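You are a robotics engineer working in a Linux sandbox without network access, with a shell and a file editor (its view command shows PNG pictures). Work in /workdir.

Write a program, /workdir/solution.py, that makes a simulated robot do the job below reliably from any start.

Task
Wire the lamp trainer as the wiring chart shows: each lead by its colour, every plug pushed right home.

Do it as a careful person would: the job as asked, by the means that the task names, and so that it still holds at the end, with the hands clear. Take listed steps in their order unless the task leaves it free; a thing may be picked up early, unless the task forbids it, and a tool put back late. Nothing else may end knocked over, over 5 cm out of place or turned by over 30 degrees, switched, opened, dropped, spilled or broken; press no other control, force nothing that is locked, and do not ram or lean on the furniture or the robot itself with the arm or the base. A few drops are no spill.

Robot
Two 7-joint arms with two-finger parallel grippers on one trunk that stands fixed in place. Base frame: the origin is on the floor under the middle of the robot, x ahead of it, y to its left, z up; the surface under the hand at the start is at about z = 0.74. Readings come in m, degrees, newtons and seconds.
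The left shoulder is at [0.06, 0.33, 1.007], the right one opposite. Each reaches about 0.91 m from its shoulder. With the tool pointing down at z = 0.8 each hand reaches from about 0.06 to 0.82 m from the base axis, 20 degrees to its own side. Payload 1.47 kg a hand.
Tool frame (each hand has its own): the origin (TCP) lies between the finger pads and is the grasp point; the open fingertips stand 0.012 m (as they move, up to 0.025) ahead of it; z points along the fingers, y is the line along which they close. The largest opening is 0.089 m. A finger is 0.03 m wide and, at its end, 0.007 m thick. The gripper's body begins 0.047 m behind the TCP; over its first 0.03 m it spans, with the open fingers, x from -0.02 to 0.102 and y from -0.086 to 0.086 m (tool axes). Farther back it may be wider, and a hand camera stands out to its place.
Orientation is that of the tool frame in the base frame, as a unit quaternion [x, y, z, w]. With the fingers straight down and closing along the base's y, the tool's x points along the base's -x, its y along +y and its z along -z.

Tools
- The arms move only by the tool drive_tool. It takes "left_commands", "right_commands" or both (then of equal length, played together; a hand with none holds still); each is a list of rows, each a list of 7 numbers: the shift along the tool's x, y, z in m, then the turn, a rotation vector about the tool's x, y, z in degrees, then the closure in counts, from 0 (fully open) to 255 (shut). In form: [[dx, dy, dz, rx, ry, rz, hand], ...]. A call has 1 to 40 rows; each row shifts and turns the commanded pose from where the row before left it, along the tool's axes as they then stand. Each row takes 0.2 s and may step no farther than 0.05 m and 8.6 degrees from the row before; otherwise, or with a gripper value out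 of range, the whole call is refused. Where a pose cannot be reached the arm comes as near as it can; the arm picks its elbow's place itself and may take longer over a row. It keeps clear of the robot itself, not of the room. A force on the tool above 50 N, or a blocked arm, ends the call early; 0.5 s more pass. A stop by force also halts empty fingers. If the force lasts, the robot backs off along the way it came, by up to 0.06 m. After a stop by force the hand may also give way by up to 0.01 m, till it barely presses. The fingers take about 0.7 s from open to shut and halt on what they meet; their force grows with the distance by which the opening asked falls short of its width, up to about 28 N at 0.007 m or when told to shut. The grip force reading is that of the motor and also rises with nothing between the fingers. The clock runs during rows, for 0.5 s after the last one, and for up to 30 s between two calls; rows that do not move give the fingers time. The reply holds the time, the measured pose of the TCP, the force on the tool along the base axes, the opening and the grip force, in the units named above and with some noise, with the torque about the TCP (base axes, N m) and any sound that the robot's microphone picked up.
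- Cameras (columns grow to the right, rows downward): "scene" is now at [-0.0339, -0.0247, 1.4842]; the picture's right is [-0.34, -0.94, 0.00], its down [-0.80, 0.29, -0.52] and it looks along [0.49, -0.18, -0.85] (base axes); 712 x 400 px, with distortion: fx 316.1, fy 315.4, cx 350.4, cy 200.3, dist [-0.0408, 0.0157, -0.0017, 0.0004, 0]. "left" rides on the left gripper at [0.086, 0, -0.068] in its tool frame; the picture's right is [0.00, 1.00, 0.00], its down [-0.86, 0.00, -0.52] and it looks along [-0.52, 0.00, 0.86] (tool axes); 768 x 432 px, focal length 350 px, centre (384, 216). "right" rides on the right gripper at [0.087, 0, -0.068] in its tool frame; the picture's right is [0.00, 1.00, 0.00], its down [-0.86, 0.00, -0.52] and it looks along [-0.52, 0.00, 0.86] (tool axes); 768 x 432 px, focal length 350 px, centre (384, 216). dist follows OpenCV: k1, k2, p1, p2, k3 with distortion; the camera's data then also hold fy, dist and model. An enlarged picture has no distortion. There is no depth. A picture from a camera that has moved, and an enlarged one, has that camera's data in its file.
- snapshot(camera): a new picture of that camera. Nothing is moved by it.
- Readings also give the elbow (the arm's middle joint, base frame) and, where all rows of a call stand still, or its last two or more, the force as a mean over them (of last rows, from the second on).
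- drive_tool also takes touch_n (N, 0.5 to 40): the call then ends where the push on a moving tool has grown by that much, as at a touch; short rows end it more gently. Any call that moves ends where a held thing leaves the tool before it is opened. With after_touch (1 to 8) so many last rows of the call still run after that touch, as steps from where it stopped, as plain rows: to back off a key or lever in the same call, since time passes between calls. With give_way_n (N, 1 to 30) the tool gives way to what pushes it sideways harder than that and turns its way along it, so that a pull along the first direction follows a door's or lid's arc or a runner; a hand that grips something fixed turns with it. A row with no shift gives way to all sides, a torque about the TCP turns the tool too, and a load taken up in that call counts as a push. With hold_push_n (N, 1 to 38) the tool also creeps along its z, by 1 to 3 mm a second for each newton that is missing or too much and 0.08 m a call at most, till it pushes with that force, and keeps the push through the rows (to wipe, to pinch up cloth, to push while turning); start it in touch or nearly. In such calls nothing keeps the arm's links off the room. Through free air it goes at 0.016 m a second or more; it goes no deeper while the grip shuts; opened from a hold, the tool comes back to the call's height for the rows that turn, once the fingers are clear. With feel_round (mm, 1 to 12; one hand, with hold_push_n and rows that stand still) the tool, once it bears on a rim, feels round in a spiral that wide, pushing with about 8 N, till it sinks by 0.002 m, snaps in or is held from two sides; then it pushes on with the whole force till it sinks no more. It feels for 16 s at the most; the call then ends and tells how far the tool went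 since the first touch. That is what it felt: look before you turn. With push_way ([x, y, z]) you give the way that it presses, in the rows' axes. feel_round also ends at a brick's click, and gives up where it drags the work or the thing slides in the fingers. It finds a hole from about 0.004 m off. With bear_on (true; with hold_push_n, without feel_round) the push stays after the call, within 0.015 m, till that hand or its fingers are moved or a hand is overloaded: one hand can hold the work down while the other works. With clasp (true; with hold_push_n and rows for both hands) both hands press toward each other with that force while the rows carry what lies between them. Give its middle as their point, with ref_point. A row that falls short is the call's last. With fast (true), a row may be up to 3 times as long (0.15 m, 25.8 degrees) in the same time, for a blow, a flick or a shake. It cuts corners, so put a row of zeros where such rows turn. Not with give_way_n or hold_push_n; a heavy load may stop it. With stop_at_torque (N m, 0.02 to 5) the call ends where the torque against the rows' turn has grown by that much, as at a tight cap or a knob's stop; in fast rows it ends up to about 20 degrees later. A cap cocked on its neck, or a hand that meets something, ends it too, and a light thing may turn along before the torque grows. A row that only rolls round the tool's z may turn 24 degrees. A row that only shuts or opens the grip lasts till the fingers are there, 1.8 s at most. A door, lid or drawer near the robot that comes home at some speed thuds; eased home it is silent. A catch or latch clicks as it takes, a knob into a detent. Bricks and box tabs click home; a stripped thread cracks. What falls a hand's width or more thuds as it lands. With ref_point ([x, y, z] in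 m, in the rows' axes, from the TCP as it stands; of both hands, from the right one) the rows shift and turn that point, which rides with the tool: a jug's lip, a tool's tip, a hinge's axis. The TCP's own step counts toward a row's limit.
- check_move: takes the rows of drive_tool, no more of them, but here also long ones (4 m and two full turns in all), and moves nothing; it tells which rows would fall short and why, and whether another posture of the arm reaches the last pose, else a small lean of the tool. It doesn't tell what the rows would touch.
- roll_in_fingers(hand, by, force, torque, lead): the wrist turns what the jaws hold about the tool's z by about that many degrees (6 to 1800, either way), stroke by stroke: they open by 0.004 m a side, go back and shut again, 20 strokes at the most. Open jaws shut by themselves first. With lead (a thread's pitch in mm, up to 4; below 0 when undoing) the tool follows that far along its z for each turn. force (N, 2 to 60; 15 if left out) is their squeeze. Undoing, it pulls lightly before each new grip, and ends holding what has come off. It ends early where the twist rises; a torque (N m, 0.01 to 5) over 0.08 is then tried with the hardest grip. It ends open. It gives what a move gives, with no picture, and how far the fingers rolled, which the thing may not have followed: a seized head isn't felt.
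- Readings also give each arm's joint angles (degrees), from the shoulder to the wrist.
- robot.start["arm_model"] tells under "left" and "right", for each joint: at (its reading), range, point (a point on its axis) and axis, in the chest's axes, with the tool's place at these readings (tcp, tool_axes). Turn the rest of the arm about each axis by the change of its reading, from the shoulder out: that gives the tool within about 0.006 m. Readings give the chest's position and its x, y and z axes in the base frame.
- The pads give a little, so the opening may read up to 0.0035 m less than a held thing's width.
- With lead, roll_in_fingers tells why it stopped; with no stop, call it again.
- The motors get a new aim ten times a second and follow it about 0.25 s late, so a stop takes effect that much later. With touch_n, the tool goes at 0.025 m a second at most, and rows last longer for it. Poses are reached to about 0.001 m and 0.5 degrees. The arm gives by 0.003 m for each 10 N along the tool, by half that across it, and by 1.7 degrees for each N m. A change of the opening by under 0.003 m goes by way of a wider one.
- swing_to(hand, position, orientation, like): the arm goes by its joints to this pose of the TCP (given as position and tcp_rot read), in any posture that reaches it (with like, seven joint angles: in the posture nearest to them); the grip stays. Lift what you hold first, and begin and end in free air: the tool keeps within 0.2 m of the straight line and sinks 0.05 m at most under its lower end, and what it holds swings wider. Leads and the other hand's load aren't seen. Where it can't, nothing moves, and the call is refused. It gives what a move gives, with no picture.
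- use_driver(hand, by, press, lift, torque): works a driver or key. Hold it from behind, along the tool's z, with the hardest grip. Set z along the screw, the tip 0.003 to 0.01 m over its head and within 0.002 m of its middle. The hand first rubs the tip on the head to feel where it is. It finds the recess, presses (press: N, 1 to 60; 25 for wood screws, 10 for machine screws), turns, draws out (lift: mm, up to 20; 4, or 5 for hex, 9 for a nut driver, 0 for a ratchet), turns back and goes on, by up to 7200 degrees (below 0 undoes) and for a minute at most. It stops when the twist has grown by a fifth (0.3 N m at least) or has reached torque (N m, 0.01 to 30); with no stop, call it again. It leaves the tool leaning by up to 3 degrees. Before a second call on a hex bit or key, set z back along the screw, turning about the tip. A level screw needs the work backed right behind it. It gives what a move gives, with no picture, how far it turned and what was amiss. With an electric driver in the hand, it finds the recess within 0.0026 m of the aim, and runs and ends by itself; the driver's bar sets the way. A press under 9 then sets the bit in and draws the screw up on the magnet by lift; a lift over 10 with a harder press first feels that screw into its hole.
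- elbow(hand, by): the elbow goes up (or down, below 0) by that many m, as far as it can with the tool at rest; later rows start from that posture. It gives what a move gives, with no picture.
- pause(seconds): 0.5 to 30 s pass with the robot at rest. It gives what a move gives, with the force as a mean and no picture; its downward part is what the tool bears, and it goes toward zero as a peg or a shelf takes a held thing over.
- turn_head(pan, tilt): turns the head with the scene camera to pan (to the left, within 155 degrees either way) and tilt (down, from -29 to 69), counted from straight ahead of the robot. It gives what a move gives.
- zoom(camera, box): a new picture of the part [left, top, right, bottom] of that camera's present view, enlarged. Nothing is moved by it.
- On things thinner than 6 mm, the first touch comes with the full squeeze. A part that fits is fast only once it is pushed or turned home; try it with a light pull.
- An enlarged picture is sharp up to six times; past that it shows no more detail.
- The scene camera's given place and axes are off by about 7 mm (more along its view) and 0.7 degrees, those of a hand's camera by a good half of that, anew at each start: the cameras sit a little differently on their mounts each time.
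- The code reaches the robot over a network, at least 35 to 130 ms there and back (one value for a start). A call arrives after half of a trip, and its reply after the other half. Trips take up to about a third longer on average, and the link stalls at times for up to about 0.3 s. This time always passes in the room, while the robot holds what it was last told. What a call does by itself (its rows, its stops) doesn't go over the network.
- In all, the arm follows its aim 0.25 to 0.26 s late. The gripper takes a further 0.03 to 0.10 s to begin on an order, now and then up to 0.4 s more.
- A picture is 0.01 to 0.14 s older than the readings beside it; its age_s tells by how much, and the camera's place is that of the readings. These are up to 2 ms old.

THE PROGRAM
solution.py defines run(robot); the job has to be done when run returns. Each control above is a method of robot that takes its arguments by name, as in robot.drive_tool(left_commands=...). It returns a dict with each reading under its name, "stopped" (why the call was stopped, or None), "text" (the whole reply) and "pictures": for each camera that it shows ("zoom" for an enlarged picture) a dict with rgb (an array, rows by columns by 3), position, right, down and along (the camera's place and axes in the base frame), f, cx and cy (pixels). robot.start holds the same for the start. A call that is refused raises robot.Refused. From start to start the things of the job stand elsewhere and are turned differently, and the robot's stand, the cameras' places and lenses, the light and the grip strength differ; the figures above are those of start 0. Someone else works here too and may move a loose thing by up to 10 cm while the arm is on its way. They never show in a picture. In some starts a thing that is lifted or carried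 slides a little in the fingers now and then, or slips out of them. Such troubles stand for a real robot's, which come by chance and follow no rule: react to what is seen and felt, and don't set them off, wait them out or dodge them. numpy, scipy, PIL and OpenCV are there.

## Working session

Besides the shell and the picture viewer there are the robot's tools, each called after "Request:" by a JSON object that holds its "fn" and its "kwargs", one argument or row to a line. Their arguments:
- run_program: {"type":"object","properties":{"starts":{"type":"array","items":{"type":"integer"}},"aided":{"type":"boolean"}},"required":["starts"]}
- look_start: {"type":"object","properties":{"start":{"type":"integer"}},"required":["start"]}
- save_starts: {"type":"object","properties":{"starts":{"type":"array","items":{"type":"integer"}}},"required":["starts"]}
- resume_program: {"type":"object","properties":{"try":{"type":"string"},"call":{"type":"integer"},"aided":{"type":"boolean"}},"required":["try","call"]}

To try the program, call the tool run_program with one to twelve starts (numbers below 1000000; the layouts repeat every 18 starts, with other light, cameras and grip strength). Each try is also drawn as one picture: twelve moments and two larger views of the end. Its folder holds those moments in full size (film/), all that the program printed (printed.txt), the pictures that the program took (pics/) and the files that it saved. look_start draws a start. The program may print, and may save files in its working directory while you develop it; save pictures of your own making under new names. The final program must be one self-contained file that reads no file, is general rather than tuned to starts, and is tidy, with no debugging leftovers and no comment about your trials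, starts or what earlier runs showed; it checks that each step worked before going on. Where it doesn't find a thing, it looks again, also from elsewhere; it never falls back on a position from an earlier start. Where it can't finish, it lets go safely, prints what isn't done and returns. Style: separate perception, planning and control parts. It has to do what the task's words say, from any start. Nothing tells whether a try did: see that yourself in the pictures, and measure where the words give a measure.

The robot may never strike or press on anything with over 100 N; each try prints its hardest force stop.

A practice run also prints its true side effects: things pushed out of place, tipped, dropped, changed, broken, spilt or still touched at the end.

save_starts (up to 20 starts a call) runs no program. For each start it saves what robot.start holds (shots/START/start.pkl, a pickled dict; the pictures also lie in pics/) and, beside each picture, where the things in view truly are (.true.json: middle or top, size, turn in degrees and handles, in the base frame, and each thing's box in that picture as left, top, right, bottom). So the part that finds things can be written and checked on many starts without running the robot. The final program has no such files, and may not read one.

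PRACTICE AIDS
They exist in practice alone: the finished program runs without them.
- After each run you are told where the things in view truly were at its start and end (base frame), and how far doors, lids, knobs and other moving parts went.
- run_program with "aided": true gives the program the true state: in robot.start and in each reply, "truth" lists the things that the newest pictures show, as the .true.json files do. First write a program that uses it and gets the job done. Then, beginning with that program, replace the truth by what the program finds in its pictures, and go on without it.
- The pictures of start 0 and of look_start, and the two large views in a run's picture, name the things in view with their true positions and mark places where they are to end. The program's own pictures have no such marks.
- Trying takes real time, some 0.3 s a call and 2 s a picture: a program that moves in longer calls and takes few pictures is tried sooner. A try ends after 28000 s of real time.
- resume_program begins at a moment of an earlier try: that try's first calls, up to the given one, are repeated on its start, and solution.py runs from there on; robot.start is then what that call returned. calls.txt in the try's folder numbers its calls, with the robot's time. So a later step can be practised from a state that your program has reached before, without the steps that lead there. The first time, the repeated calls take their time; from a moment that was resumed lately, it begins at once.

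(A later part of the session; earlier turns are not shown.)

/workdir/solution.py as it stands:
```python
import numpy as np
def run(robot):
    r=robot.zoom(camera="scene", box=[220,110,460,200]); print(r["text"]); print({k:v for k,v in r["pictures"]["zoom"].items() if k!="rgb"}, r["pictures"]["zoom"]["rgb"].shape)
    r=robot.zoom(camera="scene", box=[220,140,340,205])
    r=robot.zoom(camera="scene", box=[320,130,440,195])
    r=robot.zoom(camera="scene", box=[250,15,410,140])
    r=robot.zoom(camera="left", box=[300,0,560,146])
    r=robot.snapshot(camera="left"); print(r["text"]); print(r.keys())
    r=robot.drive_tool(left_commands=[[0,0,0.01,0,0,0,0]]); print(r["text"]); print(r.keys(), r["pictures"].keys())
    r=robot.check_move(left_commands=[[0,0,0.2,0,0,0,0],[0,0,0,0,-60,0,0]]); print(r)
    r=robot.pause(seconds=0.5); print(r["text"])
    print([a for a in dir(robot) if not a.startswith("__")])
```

Request:
{"fn": "run_program", "kwargs": {
  "starts": [2],
  "aided": true
}}

```text
start 2: the program ran to its end; ended at 3 s after 9 calls; force stops 0; side effects: none; picture: runs/003_start2/film.png
truly, at the start (base frame, m): red patch lead middle [0.397, -0.09, 0.743]; red test plug middle [0.347, 0.136, 0.746], turned 9.0 degrees; red test plug middle [0.444, -0.317, 0.746], turned 10.0 degrees; yellow patch lead middle [0.261, 0.02, 0.742]; yellow test plug middle [0.26, 0.252, 0.746], turned -31.0 degrees; yellow test plug middle [0.263, -0.212, 0.746], turned 86.0 degrees; black patch lead middle [0.217, -0.013, 0.742]; black test plug middle [0.217, 0.218, 0.746], turned -19.0 degrees; black test plug middle [0.218, -0.245, 0.746], turned 33.0 degrees; blue patch lead middle [0.376, -0.085, 0.742]; blue test plug middle [0.397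, 0.141, 0.746], turned 7.0 degrees; blue test plug middle [0.356, -0.311, 0.746], turned 23.0 degrees; green patch lead middle [0.306, -0.068, 0.742]; green test plug middle [0.306, 0.164, 0.746], turned -94.0 degrees; green test plug middle [0.305, -0.3, 0.746], turned 146.0 degrees; lamp trainer middle [0.512, -0.008, 0.807], turned -87.0 degrees
truly, at the end (base frame, m): red patch lead middle [0.397, -0.09, 0.743]; red test plug middle [0.347, 0.136, 0.746], turned 9.0 degrees; red test plug middle [0.444, -0.317, 0.746], turned 10.0 degrees; yellow patch lead middle [0.261, 0.02, 0.742]; yellow test plug middle [0.26, 0.252, 0.746], turned -31.0 degrees; yellow test plug middle [0.263, -0.212, 0.746], turned 86.0 degrees; black patch lead middle [0.217, -0.013, 0.742]; black test plug middle [0.217, 0.218, 0.746], turned -19.0 degrees; black test plug middle [0.218, -0.245, 0.746], turned 33.0 degrees; blue patch lead middle [0.376, -0.085, 0.742]; blue test plug middle [0.397, 0.141, 0.746], turned 7.0 degrees; blue test plug middle [0.356, -0.311, 0.746], turned 23.0 degrees; green patch lead middle [0.306, -0.068, 0.742]; green test plug middle [0.306, 0.164, 0.746], turned -94.0 degrees; green test plug middle [0.305, -0.3, 0.746], turned 146.0 degrees; lamp trainer middle [0.512, -0.008, 0.807], turned -87.0 degrees
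aw': 86.0, 'tilt': 90, 'foot_top_z': [0.74, 0.752]}, {'name': 'black patch lead', 'centre': [0.217, -0.013, 0.742], 'corners': [[0.217, 0.193, 0.746], [0.218, -0.22, 0.746], [0.218, -0.22, 0.746], [0.217, 0.193, 0.746]], 'top_z': 0.746}, {'name': 'black test plug', 'centre': [0.217, 0.218, 0.746], 'size': [0.012, 0.012, 0.054], 'yaw': -19.0, 'tilt': 90, 'foot_top_z': [0.74, 0.752]}, {'name': 'black test plug', 'centre': [0.218, -0.245, 0.746], 'size': [0.012, 0.012, 0.054], 'yaw': 33.0, 'tilt': 90, 'foot_top_z': [0.74, 0.752]}, {'name': 'blue patch lead', 'centre': [0.376, -0.085, 0.742], 'corners': [[0.355, -0.286, 0.746], [0.355, -0.286, 0.746], [0.401, 0.116, 0.746], [0.401, 0.116, 0.746]], 'top_z': 0.746}, {'name': 'blue test plug', 'centre': [0.397, 0.141, 0.746], 'size': [0.012, 0.012, 0.054], 'yaw': 7.0, 'tilt': 90, 'foot_top_z': [0.74, 0.752]}, {'name': 'blue test plug', 'centre': [0.356, -0.311, 0.746], 'size': [0.012, 0.012, 0.054], 'yaw': 23.0, 'tilt': 90, 'foot_top_z': [0.74, 0.752]}, {'name': 'green patch lead', 'centre': [0.306, -0.068, 0.742], 'corners': [[0.306, 0.139, 0.746], [0.305, -0.275, 0.746], [0.305, -0.275, 0.746], [0.306, 0.139, 0.746]], 'top_z': 0.746}, {'name': 'green test plug', 'centre': [0.306, 0.164, 0.746], 'size': [0.012, 0.012, 0.054], 'yaw': -94.0, 'tilt': 90, 'foot_top_z': [0.74, 0.752]}, {'name': 'green test plug', 'centre': [0.305, -0.3, 0.746], 'size': [0.012, 0.012, 0.054], 'yaw': 146.0, 'tilt': 90, 'foot_top_z': [0.74, 0.752]}, {'name': 'lamp trainer', 'centre': [0.512, -0.008, 0.807], 'size': [0.53, 0.117, 0.134], 'yaw': -87.0, 'tilt': 0, 'foot_top_z': [0.74, 0.874]}], 'pictures': {}}
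clock: 2.8
left_position: [0.4025, 0.2256, 1.0679]
left_tcp_rot: [-0.001, 1.0, 0.0, 0.001]
left_force: [-0.1, -0.7, 0.2]
left_mean force: [0.13, -0.1, 0.02]
left_wrist_torque: [0.0, 0.0, 0.01]
left_width: 0.0887
left_grip_force: 0.1
left_joint angles: [83.3, -40.4, -46.8, 121.6, -28.3, 88.8, -135.0]
left_elbow: [0.0807, 0.4938, 1.253]
right_position: [0.369, -0.1318, 1.1349]
right_tcp_rot: [0.0, 1.0, 0.0, 0.0]
right_force: [-0.6, 1.1, 0.4]
right_mean force: [0.0, 0.06, -0.11]
right_wrist_torque: [-0.01, -0.01, 0.03]
right_width: 0.0888
right_grip_force: 0.0
right_joint angles: [58.3, -21.5, -19.6, 109.2, -7.1, 91.2, -140.2]
right_elbow: [0.0429, -0.3933, 1.2961]
chest position: [-0.0001, -0.0001, 1.0068]
chest axes: [[1.0, 0.0, 0.0], [0.0, 1.0, 0.0], [0.0, 0.0, 1.0]]
head pan, tilt: [-5.4, 59.4]
['Refused', '_answer', '_n', 'start']
```

```bash
cd /workdir; ls -R runs/003_start2; cut -c1-900 runs/003_start2/printed.txt | head -120; cat runs/003_start2/calls.txt
```

```text
runs/003_start2:
calls.txt
film
film.png
pics
printed.txt
solution.py

runs/003_start2/film:
00_0s.png
01_0s.png
02_0s.png
03_0s.png
04_0s.png
05_0s.png
06_3s.png
07_3s.png
08_3s.png
09_3s.png
10_3s.png
11_3s.png

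runs/003_start2/pics:
000_left.json
000_left.png
000_right.json
000_right.png
000_scene.json
000_scene.png
001_zoom.json
001_zoom.png
002_zoom.json
002_zoom.png
003_zoom.json
003_zoom.png
004_zoom.json
004_zoom.png
005_zoom.json
005_zoom.png
006_left.json
006_left.png
2.94 times; it has an f, cx and cy of its own
{'position': array([-0.0308, -0.0068,  1.4833]), 'right': array([-0.0946, -0.9955,  0.    ]), 'down': array([-0.8566,  0.0814, -0.5096]), 'along': array([ 0.5073, -0.0482, -0.8604]), 'f': 879.7, 'cx': 387.3, 'cy': 333.1, 'age_s': 0.029} (398, 712, 3)
taken
dict_keys(['stopped', 'text', 'taken', 'truth', 'pictures'])
clock: 1.6
left_position: [0.4027, 0.2264, 1.0682]
left_tcp_rot: [-0.001, 1.0, 0.0, 0.001]
left_force: [0.2, -0.7, -0.4]
left_wrist_torque: [0.0, 0.01, 0.03]
left_width: 0.0887
left_grip_force: 0.0
left_joint angles: [83.3, -40.4, -46.8, 121.5, -28.3, 88.9, -135.1]
left_elbow: [0.0807, 0.4938, 1.253]
right_position: [0.369, -0.1318, 1.1349]
right_tcp_rot: [0.0, 1.0, 0.0, 0.0]
right_force: [-0.5, 0.3, 0.4]
right_wrist_torque: [0.01, -0.03, 0.0]
right_width: 0.0888
right_grip_force: 0.1
right_joint angles: [58.3, -21.5, -19.6, 109.2, -7.1, 91.2, -140.2]
right_elbow: [0.0429, -0.3933, 1.2961]
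left joints allow a turn about the tool's z of: [80.0, -340.0]
chest position: [-0.0001, -0.0001, 1.0068]
chest axes: [[1.0, 0.0, 0.0], [0.0, 1.0, 0.0], [0.0, 0.0, 1.0]]
head pan, tilt: [-5.4, 59.4]
dict_keys(['stopped', 'text', 'clock', 'left_position', 'left_tcp_rot', 'left_force', 'left_wrist_torque', 'left_width', 'left_grip_force', 'left_joint angles', 'left_elbow', 'right_position', 'right_tcp_rot', 'right_force', 'right_wrist_torque', 'right_width', 'right_grip_force', 'right_joint angles', 'right_elbow', "left joints allow a turn about the tool's z of", 'chest position', 'chest axes', 'head pan, tilt', 'truth', 'pictures']) dict_keys([])
{'stopped': None, 'text': 'every row is in reach', 'every row is in reach': '', 'truth': [{'name': 'red patch lead', 'centre': [0.397, -0.09, 0.743], 'corners': [[0.352, 0.111, 0.746], [0.438, -0.293, 0.746], [0.438, -0.293, 0.746], [0.352, 0.111, 0.746]], 'top_z': 0.746}, {'name': 'red test plug', 'centre': [0.347, 0.136, 0.746], 'size': [0.012, 0.012, 0.054], 'yaw': 9.0, 'tilt': 90, 'foot_top_z': [0.74, 0.752]}, {'name': 'red test plug', 'centre': [0.444, -0.317, 0.746], 'size': [0.012, 0.012, 0.054], 'yaw': 10.0, 'tilt': 90, 'foot_top_z': [0.74, 0.752]}, {'name': 'yellow patch lead', 'centre': [0.261, 0.02, 0.742], 'corners': [[0.261, 0.227, 0.746], [0.263, -0.187, 0.746], [0.263, -0.187, 0.746], [0.261, 0.227, 0.746]], 'top_z': 0.746}, {'name': 'yellow test plug', 'centre': [0.26, 0.252, 0.746], 'size': [0.012, 0.012, 0.054], 'yaw': -31.0, 'tilt': 90, 'foot_top_z': [0.74, 0.752]}, {'
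clock: 2.8
left_position: [0.4025, 0.2256, 1.0679]
left_tcp_rot: [-0.001, 1.0, 0.0, 0.001]
left_force: [-0.1, -0.7, 0.2]
left_mean force: [0.13, -0.1, 0.02]
left_wrist_torque: [0.0, 0.0, 0.01]
left_width: 0.0887
left_grip_force: 0.1
left_joint angles: [83.3, -40.4, -46.8, 121.6, -28.3, 88.8, -135.0]
left_elbow: [0.0807, 0.4938, 1.253]
right_position: [0.369, -0.1318, 1.1349]
right_tcp_rot: [0.0, 1.0, 0.0, 0.0]
right_force: [-0.6, 1.1, 0.4]
right_mean force: [0.0, 0.06, -0.11]
right_wrist_torque: [-0.01, -0.01, 0.03]
right_width: 0.0888
right_grip_force: 0.0
right_joint angles: [58.3, -21.5, -19.6, 109.2, -7.1, 91.2, -140.2]
right_elbow: [0.0429, -0.3933, 1.2961]
chest position: [-0.0001, -0.0001, 1.0068]
chest axes: [[1.0, 0.0, 0.0], [0.0, 1.0, 0.0], [0.0, 0.0, 1.0]]
head pan, tilt: [-5.4, 59.4]
['Refused', '_answer', '_n', 'start']
1 0.1 s zoom
2 0.2 s zoom
3 0.3 s zoom
4 0.5 s zoom
5 0.6 s zoom
6 0.7 s snapshot
7 1.6 s drive_tool
8 1.6 s check_move
9 2.8 s pause
```

View /workdir/runs/003_start2/film.png

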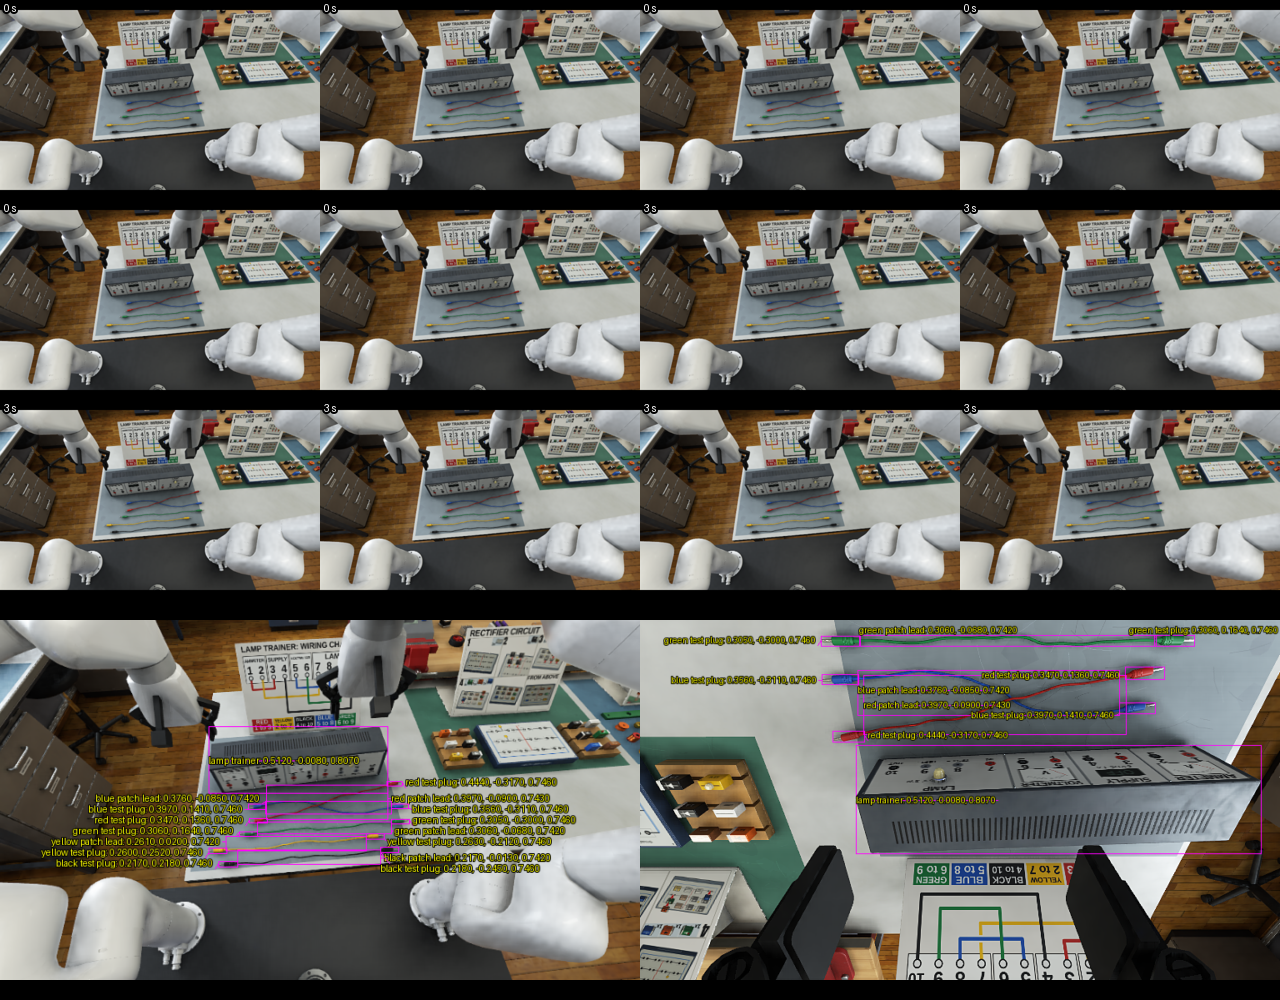

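```bash
cd /workdir; python3 -c "
import cv2,numpy as np
ims=[cv2.resize(cv2.imread(f'runs/003_start2/pics/00{i}_zoom.png'),(768,432)) for i in (1,2,3,4,5)]+[cv2.imread('runs/003_start2/pics/006_left.png')]
cv2.imwrite(f'tmp/a.png',np.vstack([np.hstack(ims[i:i+2]) for i in (0,2,4)]))
"
```

```text
(no output)
```

View /workdir/tmp/a.png

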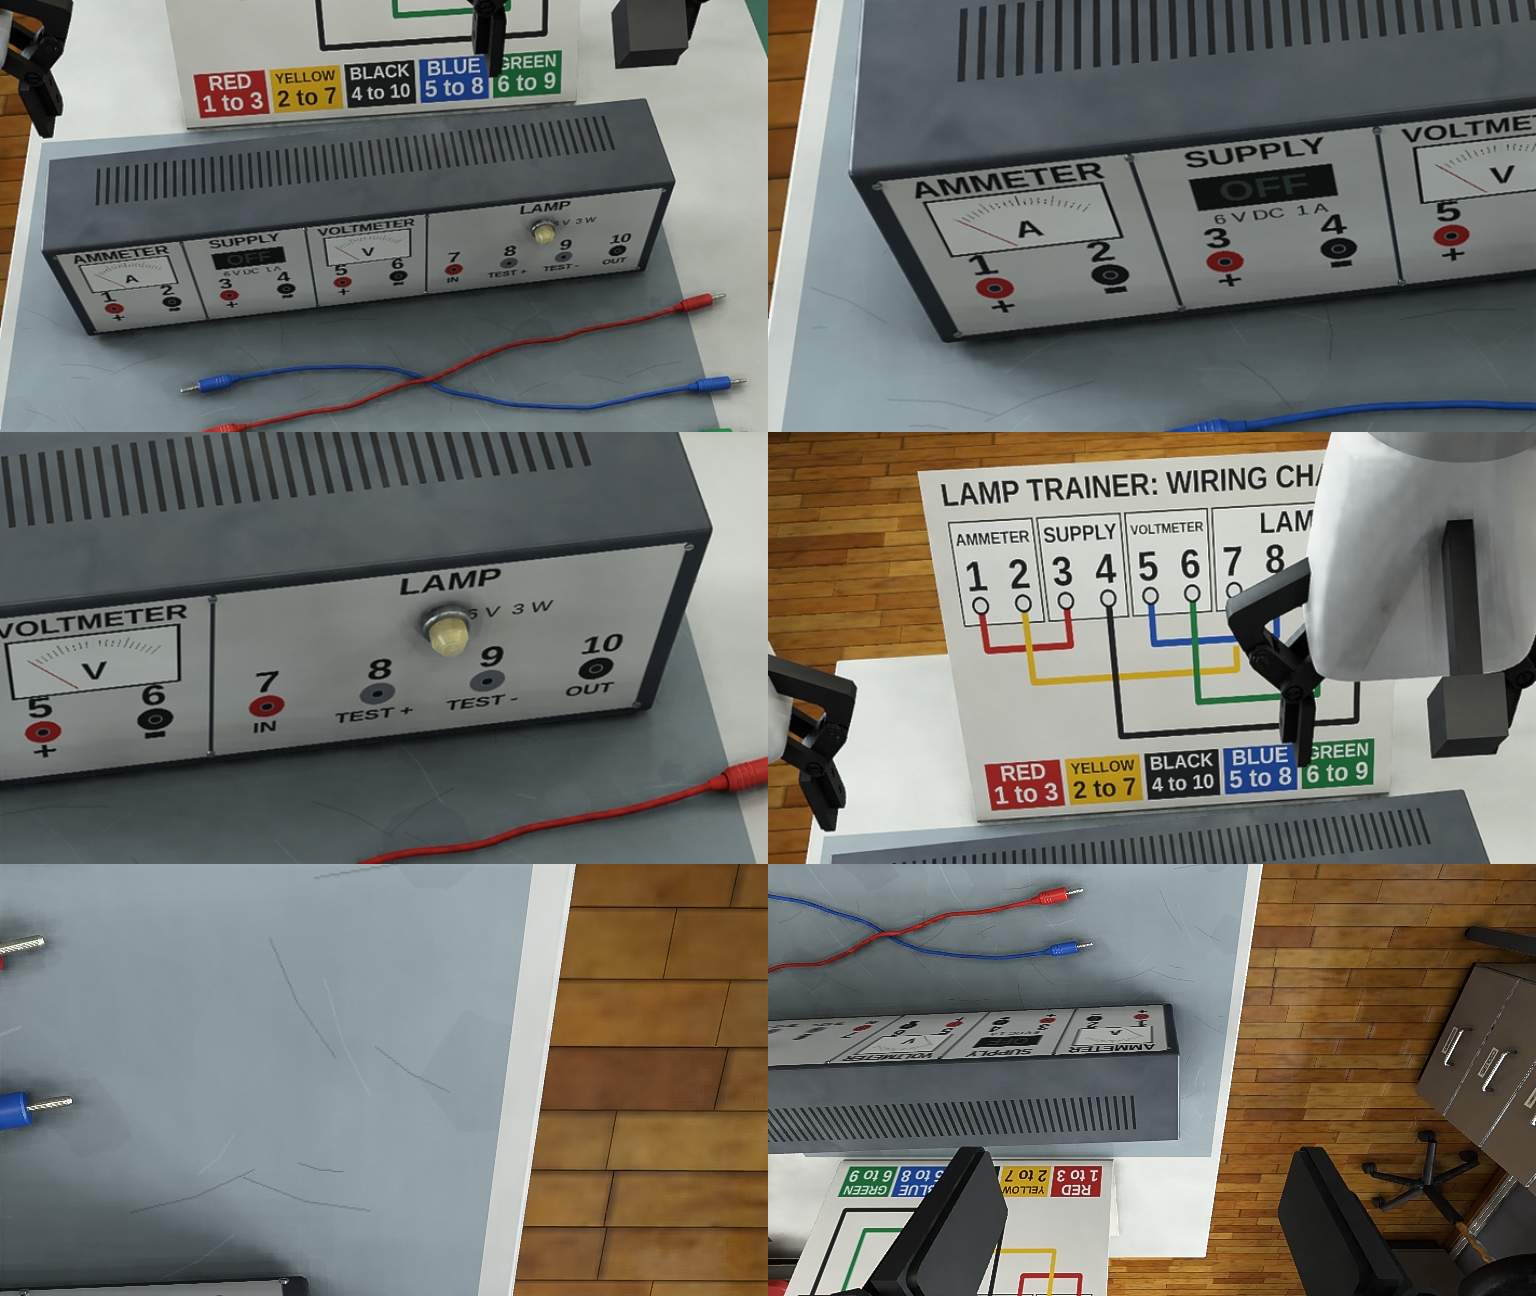

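```bash
cd /workdir; mkdir -p dev; cat > dev/lib0.py <<'EOF'
import numpy as np, cv2, pickle, time
from scipy.spatial.transform import Rotation as Rot

def orient(heading, tilt, roll=0.0):
    h=np.radians(heading); t=np.radians(tilt)
    f=np.array([np.cos(h),np.sin(h),0]); u=np.array([0,0,1.])
    z=f*np.sin(t)-u*np.cos(t); x=-f*np.cos(t)-u*np.sin(t); y=np.cross(z,x)
    R=np.c_[x,y,z]
    return Rot.from_rotvec(f*np.radians(roll)).as_matrix()@R

class Bot:
    def __init__(s,robot):
        s.r=robot; s.last=robot.start; s.grip={'left':0,'right':0}; s.log=[]
        s.truth=robot.start.get('truth')
    def pose(s,h):
        return np.array(s.last[h+'_position']), Rot.from_quat(s.last[h+'_tcp_rot']).as_matrix()
    def rows(s,p0,R0,p1,R1,g,step=0.04,ang=8.0):
        rv=Rot.from_matrix(R0.T@R1).as_rotvec()
        n=max(1,int(np.ceil(max(np.linalg.norm(p1-p0)/step,np.degrees(np.linalg.norm(rv))/ang))))
        out=[];R=R0
        for i in range(n):
            d=R.T@(p1-p0)/n
            out.append([*map(float,d),*map(float,np.degrees(rv)/n),int(g)])
            R=R@Rot.from_rotvec(rv/n).as_matrix()
        return out
    def drive(s,h,rows,**kw):
        for i in range(0,len(rows),40):
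            r=s.r.drive_tool(**{h+'_commands':rows[i:i+40]},**kw); s.last=r
            if r['stopped']: print('STOP',h,r['stopped']); break
        s.grip[h]=rows[-1][6]
        return r
    def go(s,h,p,R=None,g=None,step=0.04,ang=8.0,**kw):
        p0,R0=s.pose(h)
        if R is None: R=R0
        if g is None: g=s.grip[h]
        r=s.drive(h,s.rows(p0,R0,np.array(p,float),R,g,step,ang),**kw)
        q,Q=s.pose(h)
        print('go',h,np.round(p,4),'err',np.round((q-p)*1000,1),np.round(np.degrees(Rot.from_matrix(Q@R.T).as_rotvec()),2),'F',r[h+'_force'],'w',r[h+'_width'],'J',r[h+'_joint angles'],'t',r['clock'])
        return r
    def extra(s,r):
        std=('clock','left_','right_','chest','head pan')
        return [l for l in r['text'].split('\n') if not l.startswith(std)]
    def snap(s,c,box=None,tag=''):
        r=s.r.snapshot(camera=c) if box is None else s.r.zoom(camera=c,box=[float(b) for b in box])
        p=r['pictures'][c if box is None else 'zoom']
        if 'truth' in r: s.truth=r['truth']
        s.log.append(dict(cam=c,tag=tag,box=box,pic=p,state={k:v for k,v in s.last.items() if k not in('pictures','text')},truth=r.get('truth')))
        return p
    def look(s,c,P,half,tag=''):
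        if c=='scene': cam=s.r.start['pictures']['scene']; pos=cam['position'];A=np.array([cam['right'],cam['down'],cam['along']]); f,cx,cy=cam['f'],cam['cx'],cam['cy']
        else:
            p,R=s.pose(c); pos=p+R@[0.086,0,-0.068]; A=np.array([R@[0,1,0],R@[-0.8563,0,-0.5165],R@[-0.5165,0,0.8563]]); f,cx,cy=350,384,216
        q=A@(np.array(P)-pos); u=cx+f*q[0]/q[2]; v=cy+f*q[1]/q[2]; w=f*half/q[2]
        return s.snap(c,[u-w,v-w*9/16,u+w,v+w*9/16],tag)
    def save(s):
        pickle.dump(s.log,open('log.pkl','wb'))
def things(t,name): return [x for x in t if x['name']==name]
EOF
cat > dev/e1.py <<'EOF'
def run(robot):
    b=Bot(robot); T=b.truth
    tr=things(T,'lamp trainer')[0]; yaw=tr['yaw']+90
    f=np.array([np.cos(np.radians(yaw)),np.sin(np.radians(yaw)),0]); l=np.cross([0,0,1],f)
    front=np.array(tr['centre'])-f*0.045; front[2]=0.78
    pl=max(things(T,'yellow test plug'),key=lambda x:x['centre'][1]); P=np.array(pl['centre'])
    try:
        b.go('right',[0.35,-0.35,1.1],orient(0,0))
        b.go('left',[P[0],P[1],0.95],orient(90,0))
        b.go('left',[P[0],P[1]+0.08,0.79],orient(90,0))
        b.snap('left'); b.look('left',P,0.04)
        b.go('left',[P[0],P[1],0.80],orient(90,10),g=150)
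        b.snap('left'); b.look('left',P,0.04)
        b.go('left',[P[0],P[1],0.90],orient(90,10),g=150)
        b.go('left',front-f*0.12+l*0.1+[0,0,0.06],orient(yaw,15),g=0)
        b.snap('left'); b.look('left',front+l*0.125,0.06)
        b.go('left',front-f*0.12-l*0.1+[0,0,0.06],orient(yaw,15),g=0)
        b.snap('left'); b.look('left',front-l*0.125,0.06)
        b.go('left',front-f*0.2+[0,0,0.1],orient(yaw,15),g=0)
        b.snap('left')
        b.go('left',[0.3,0.15,0.9],orient(0,15),g=220)
        b.snap('left')
        b.go('right',[0.3,-0.1,0.92],orient(0,0))
        b.go('right',[0.3,-0.1,0.92],orient(70,35))
        b.snap('right')
        b.snap('scene')
    finally: b.save()
EOF
cat dev/lib0.py dev/e1.py > solution.py
```

```text
(no output)
```

Request:
{"fn": "run_program", "kwargs": {
  "starts": [2],
  "aided": true
}}

```text
start 2: the program crashed; ended at 7 s after 5 calls; force stops 0; side effects: none; picture: runs/004_start2/film.png
truly, at the start (base frame, m): red patch lead middle [0.397, -0.09, 0.743]; red test plug middle [0.347, 0.136, 0.746], turned 9.0 degrees; red test plug middle [0.444, -0.317, 0.746], turned 10.0 degrees; yellow patch lead middle [0.261, 0.02, 0.742]; yellow test plug middle [0.26, 0.252, 0.746], turned -31.0 degrees; yellow test plug middle [0.263, -0.212, 0.746], turned 86.0 degrees; black patch lead middle [0.217, -0.013, 0.742]; black test plug middle [0.217, 0.218, 0.746], turned -19.0 degrees; black test plug middle [0.218, -0.245, 0.746], turned 33.0 degrees; blue patch lead middle [0.376, -0.085, 0.742]; blue test plug middle [0.397, 0.141, 0.746], turned 7.0 degrees; blue test plug middle [0.356, -0.311, 0.746], turned 23.0 degrees; green patch lead middle [0.306, -0.068, 0.742]; green test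 plug middle [0.306, 0.164, 0.746], turned -94.0 degrees; green test plug middle [0.305, -0.3, 0.746], turned 146.0 degrees; lamp trainer middle [0.512, -0.008, 0.807], turned -87.0 degrees
truly, at the end (base frame, m): red patch lead middle [0.397, -0.09, 0.743]; red test plug middle [0.347, 0.136, 0.746], turned 9.0 degrees; red test plug middle [0.444, -0.317, 0.746], turned 10.0 degrees; yellow patch lead middle [0.261, 0.02, 0.742]; yellow test plug middle [0.26, 0.252, 0.746], turned -31.0 degrees; yellow test plug middle [0.263, -0.212, 0.746], turned 86.0 degrees; black patch lead middle [0.217, -0.013, 0.742]; black test plug middle [0.217, 0.218, 0.746], turned -19.0 degrees; black test plug middle [0.218, -0.245, 0.746], turned 33.0 degrees; blue patch lead middle [0.376, -0.085, 0.742]; blue test plug middle [0.397, 0.141, 0.746], turned 7.0 degrees; blue test plug middle [0.356, -0.311, 0.746], turned 23.0 degrees; green patch lead middle [0.306, -0.068, 0.742]; green test plug middle [0.306, 0.164, 0.746], turned -94.0 degrees; green test plug middle [0.305, -0.3, 0.746], turned 146.0 degrees; plug-in lamp middle [0.51, -0.541, 0.773], turned 90.0 degrees
go right [ 0.35 -0.35  1.1 ] err [-1.5 -0.8 -0.2] [0.23 0.   0.11] F [0.4, -0.8, 0.0] w 0.0888 J [46.8, -45.9, -30.9, 125.8, -21.6, 95.2, -158.0] t 1.8
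go left [0.26  0.252 0.95 ] err [ 0.  -0.8  0.2] [-0.   -0.16  0.16] F [-0.7, -0.4, 1.3] w 0.0887 J [47.2, -59.3, -20.6, 160.7, -18.1, 77.5, -49.5] t 5.0
go left [0.26  0.332 0.79 ] err [-2.2  1.4  0.5] [-0.08  0.24 -0.16] F [-0.1, -0.7, 0.3] w 0.0887 J [27.8, -45.9, -46.6, 179.8, -46.2, 46.1, -62.7] t 6.6
Traceback (most recent call last):
  File "solution.py", line 68, in run
    b.snap('left'); b.look('left',P,0.04)
                    ~~~~~~^^^^^^^^^^^^^^^
  File "solution.py", line 54, in look
    return s.snap(c,[u-w,v-w*9/16,u+w,v+w*9/16],tag)
           ~~~~~~^^^^^^^^^^^^^^^^^^^^^^^^^^^^^^^^^^^
  File "solution.py", line 44, in snap
    r=s.r.snapshot(camera=c) if box is None else s.r.zoom(camera=c,box=[float(b) for b in box])
                                                 ~~~~~~~~^^^^^^^^^^^^^^^^^^^^^^^^^^^^^^^^^^^^^^
Refused: -55.47703621166022 is not a number from 0 to 432
```

```bash
cd /workdir; python3 - <<'EOF'
s=open('dev/lib0.py').read()
s=s.replace("        return s.snap(c,[u-w","        W,H=(712,400) if c=='scene' else (768,432)\n        w=min(w,W/2-1); u=np.clip(u,w,W-w); v=np.clip(v,w*9/16+.01,H-w*9/16-.01)\n        return s.snap(c,[u-w")
open('dev/lib0.py','w').write(s)
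s=open('dev/e1.py').read()
s=s.replace("[P[0],P[1]+0.08,0.79]","[P[0],P[1]+0.04,0.79]")
open('dev/e1.py','w').write(s)
EOF
cat dev/lib0.py dev/e1.py > solution.py
```

```text
(no output)
```

Request:
{"fn": "run_program", "kwargs": {
  "starts": [2],
  "aided": true
}}

```text
start 2: the program ran to its end; ended at 24 s after 23 calls; force stops 0; side effects: none; picture: runs/005_start2/film.png
truly, at the start (base frame, m): red patch lead middle [0.397, -0.09, 0.743]; red test plug middle [0.347, 0.136, 0.746], turned 9.0 degrees; red test plug middle [0.444, -0.317, 0.746], turned 10.0 degrees; yellow patch lead middle [0.261, 0.02, 0.742]; yellow test plug middle [0.26, 0.252, 0.746], turned -31.0 degrees; yellow test plug middle [0.263, -0.212, 0.746], turned 86.0 degrees; black patch lead middle [0.217, -0.013, 0.742]; black test plug middle [0.217, 0.218, 0.746], turned -19.0 degrees; black test plug middle [0.218, -0.245, 0.746], turned 33.0 degrees; blue patch lead middle [0.376, -0.085, 0.742]; blue test plug middle [0.397, 0.141, 0.746], turned 7.0 degrees; blue test plug middle [0.356, -0.311, 0.746], turned 23.0 degrees; green patch lead middle [0.306, -0.068, 0.742]; green test plug middle [0.306, 0.164, 0.746], turned -94.0 degrees; green test plug middle [0.305, -0.3, 0.746], turned 146.0 degrees; lamp trainer middle [0.512, -0.008, 0.807], turned -87.0 degrees
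truly, at the end (base frame, m): red patch lead middle [0.397, -0.09, 0.743]; red test plug middle [0.347, 0.136, 0.746], turned 9.0 degrees; yellow patch lead middle [0.261, 0.02, 0.742]; yellow test plug middle [0.26, 0.252, 0.746], turned -31.0 degrees; yellow test plug middle [0.263, -0.212, 0.746], turned 86.0 degrees; black patch lead middle [0.217, -0.013, 0.742]; black test plug middle [0.217, 0.218, 0.746], turned -19.0 degrees; black test plug middle [0.218, -0.245, 0.746], turned 33.0 degrees; blue patch lead middle [0.376, -0.085, 0.742]; blue test plug middle [0.397, 0.141, 0.746], turned 7.0 degrees; blue test plug middle [0.356, -0.311, 0.746], turned 23.0 degrees; green patch lead middle [0.306, -0.068, 0.742]; green test plug middle [0.306, 0.164, 0.746], turned -94.0 degrees; green test plug middle [0.305, -0.3, 0.746], turned 146.0 degrees; lamp trainer middle [0.512, -0.008, 0.807], turned -87.0 degrees
go right [ 0.35 -0.35  1.1 ] err [-1.5 -0.8  0.4] [0.23 0.   0.11] F [0.3, -0.7, 0.1] w 0.0888 J [46.8, -45.8, -30.9, 125.7, -21.6, 95.3, -158.0] t 1.8
go left [0.26  0.252 0.95 ] err [-0.3 -1.5 -0.4] [ 0.16 -0.    0.16] F [-0.5, -0.5, 1.2] w 0.0887 J [47.2, -59.1, -20.4, 160.7, -17.9, 77.4, -49.4] t 4.8
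go left [0.26  0.292 0.79 ] err [-0.9  0.9  0.7] [0.   0.16 0.16] F [-0.7, -0.9, -0.1] w 0.0887 J [35.0, -41.3, -39.3, 179.6, -38.9, 41.9, -55.4] t 6.6
go left [0.26  0.252 0.8  ] err [1.1 1.  1.1] [-0.02  0.1  -0.24] F [-0.1, 0.8, 0.5] w 0.0366 J [48.0, -32.1, -25.8, 173.6, -32.2, 45.3, -39.2] t 7.9
go left [0.26  0.252 0.9  ] err [ 0.5  0.  -0.1] [-0.1  -0.3  -0.27] F [0.4, 0.3, 0.3] w 0.0366 J [50.5, -50.2, -19.6, 164.9, -24.3, 71.5, -42.5] t 9.3
go left [0.342  0.0832 0.84  ] err [-2.3 -2.  -1. ] [ 0.18 -0.06  0.03] F [0.2, -0.5, 0.0] w 0.0887 J [74.1, -11.5, -30.4, 154.0, -35.2, 30.2, -103.5] t 12.1
go left [ 0.3525 -0.1165  0.84  ] err [2.  3.1 1.9] [-0.19  0.05  0.21] F [-0.1, 0.5, 0.3] w 0.0887 J [83.0, 18.6, -23.8, 119.8, -9.9, 36.7, -108.3] t 14.8
go left [ 0.2673 -0.0208  0.88  ] err [ 0.3 -2.3 -1.1] [-0.02 -0.06 -0.23] F [0.7, 0.4, 0.3] w 0.0887 J [87.7, -7.9, -22.7, 142.3, -25.7, 42.1, -93.3] t 17.2
go left [0.3  0.15 0.9 ] err [-0.6 -0.4  0.7] [-0.14  0.18  0.21] F [0.2, 0.0, 0.5] w 0.0125 J [73.6, -44.3, -31.3, 163.0, -41.4, 53.6, -107.2] t 18.9
go right [ 0.3  -0.1   0.92] err [0.8 0.3 1.3] [-0.34  0.11  0.  ] F [0.6, 0.4, -0.2] w 0.0888 J [60.1, -24.4, -15.5, 147.6, -7.7, 56.5, -129.7] t 21.3
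go right [ 0.3  -0.1   0.92] err [-0.1 -0.1 -1.8] [ 0.41 -0.3   0.11] F [0.2, -0.1, 0.3] w 0.0888 J [82.7, -69.9, -63.8, 169.8, -63.9, 39.2, -175.2] t 24.0
```

```bash
cd /workdir; ls runs/005_start2 runs/005_start2/pics; cat > dev/mont.py <<'EOF'
import sys,cv2,numpy as np,glob
def mont(files,out,cols=2,size=(768,432)):
    ims=[]
    for f in files:
        im=cv2.resize(cv2.imread(f),size,interpolation=cv2.INTER_AREA)
        cv2.putText(im,f.split('/')[-1],(4,14),0,0.5,(255,0,255),1)
        ims.append(im)
    while len(ims)%cols: ims.append(np.zeros_like(ims[0]))
    cv2.imwrite(out,np.vstack([np.hstack(ims[i:i+cols]) for i in range(0,len(ims),cols)]))
if __name__=='__main__':
    d=sys.argv[1]; d=glob.glob(f'runs/{d}_*')[0] if d.isdigit() else d
    ids=[]
    for a in sys.argv[2].split(','):
        if '-' in a: x,y=a.split('-'); ids+=range(int(x),int(y)+1)
        else: ids.append(int(a))
    fs=[f for i in ids for f in sorted(glob.glob(f'{d}/pics/{i:03d}_*.png'))]
    cols=int(sys.argv[4]) if len(sys.argv)>4 else 2
    mont(fs,sys.argv[3] if len(sys.argv)>3 else 'tmp/a.png',cols,(1536//cols,864//cols))
EOF
python3 dev/mont.py 005 1-6 tmp/a.png;  python3 dev/mont.py 005 7-12 tmp/b.png
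```

```text
runs/005_start2:
calls.txt
film
film.png
log.pkl
pics
printed.txt
solution.py

runs/005_start2/pics:
000_left.json
000_left.png
000_right.json
000_right.png
000_scene.json
000_scene.png
005_left.json
005_left.png
006_zoom.json
006_zoom.png
008_left.json
008_left.png
009_zoom.json
009_zoom.png
013_left.json
013_left.png
014_zoom.json
014_zoom.png
016_left.json
016_left.png
017_zoom.json
017_zoom.png
020_left.json
020_left.png
022_left.json
022_left.png
026_right.json
026_right.png
027_scene.json
027_scene.png
```

View /workdir/tmp/a.png

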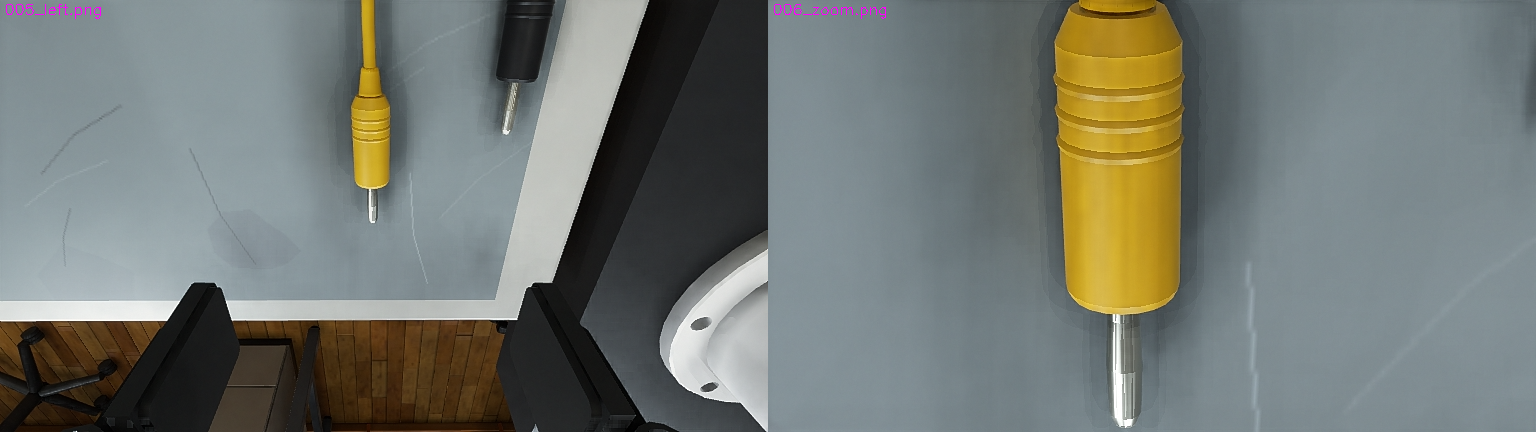

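View /workdir/tmp/b.png

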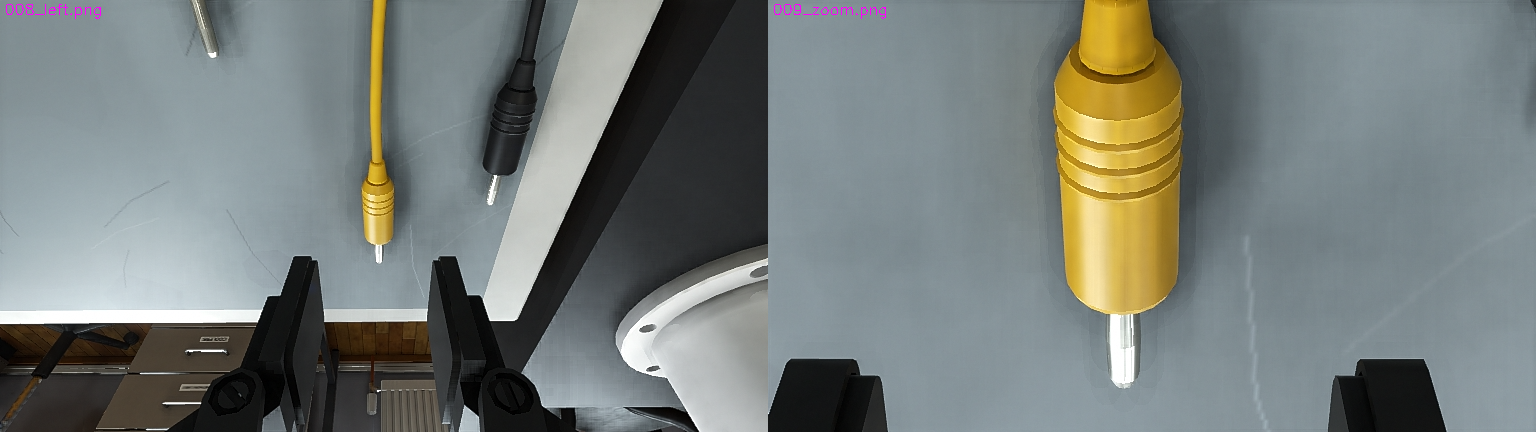

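```bash
cd /workdir; python3 dev/mont.py 005 13-27 tmp/a.png
```

```text
(no output)
```

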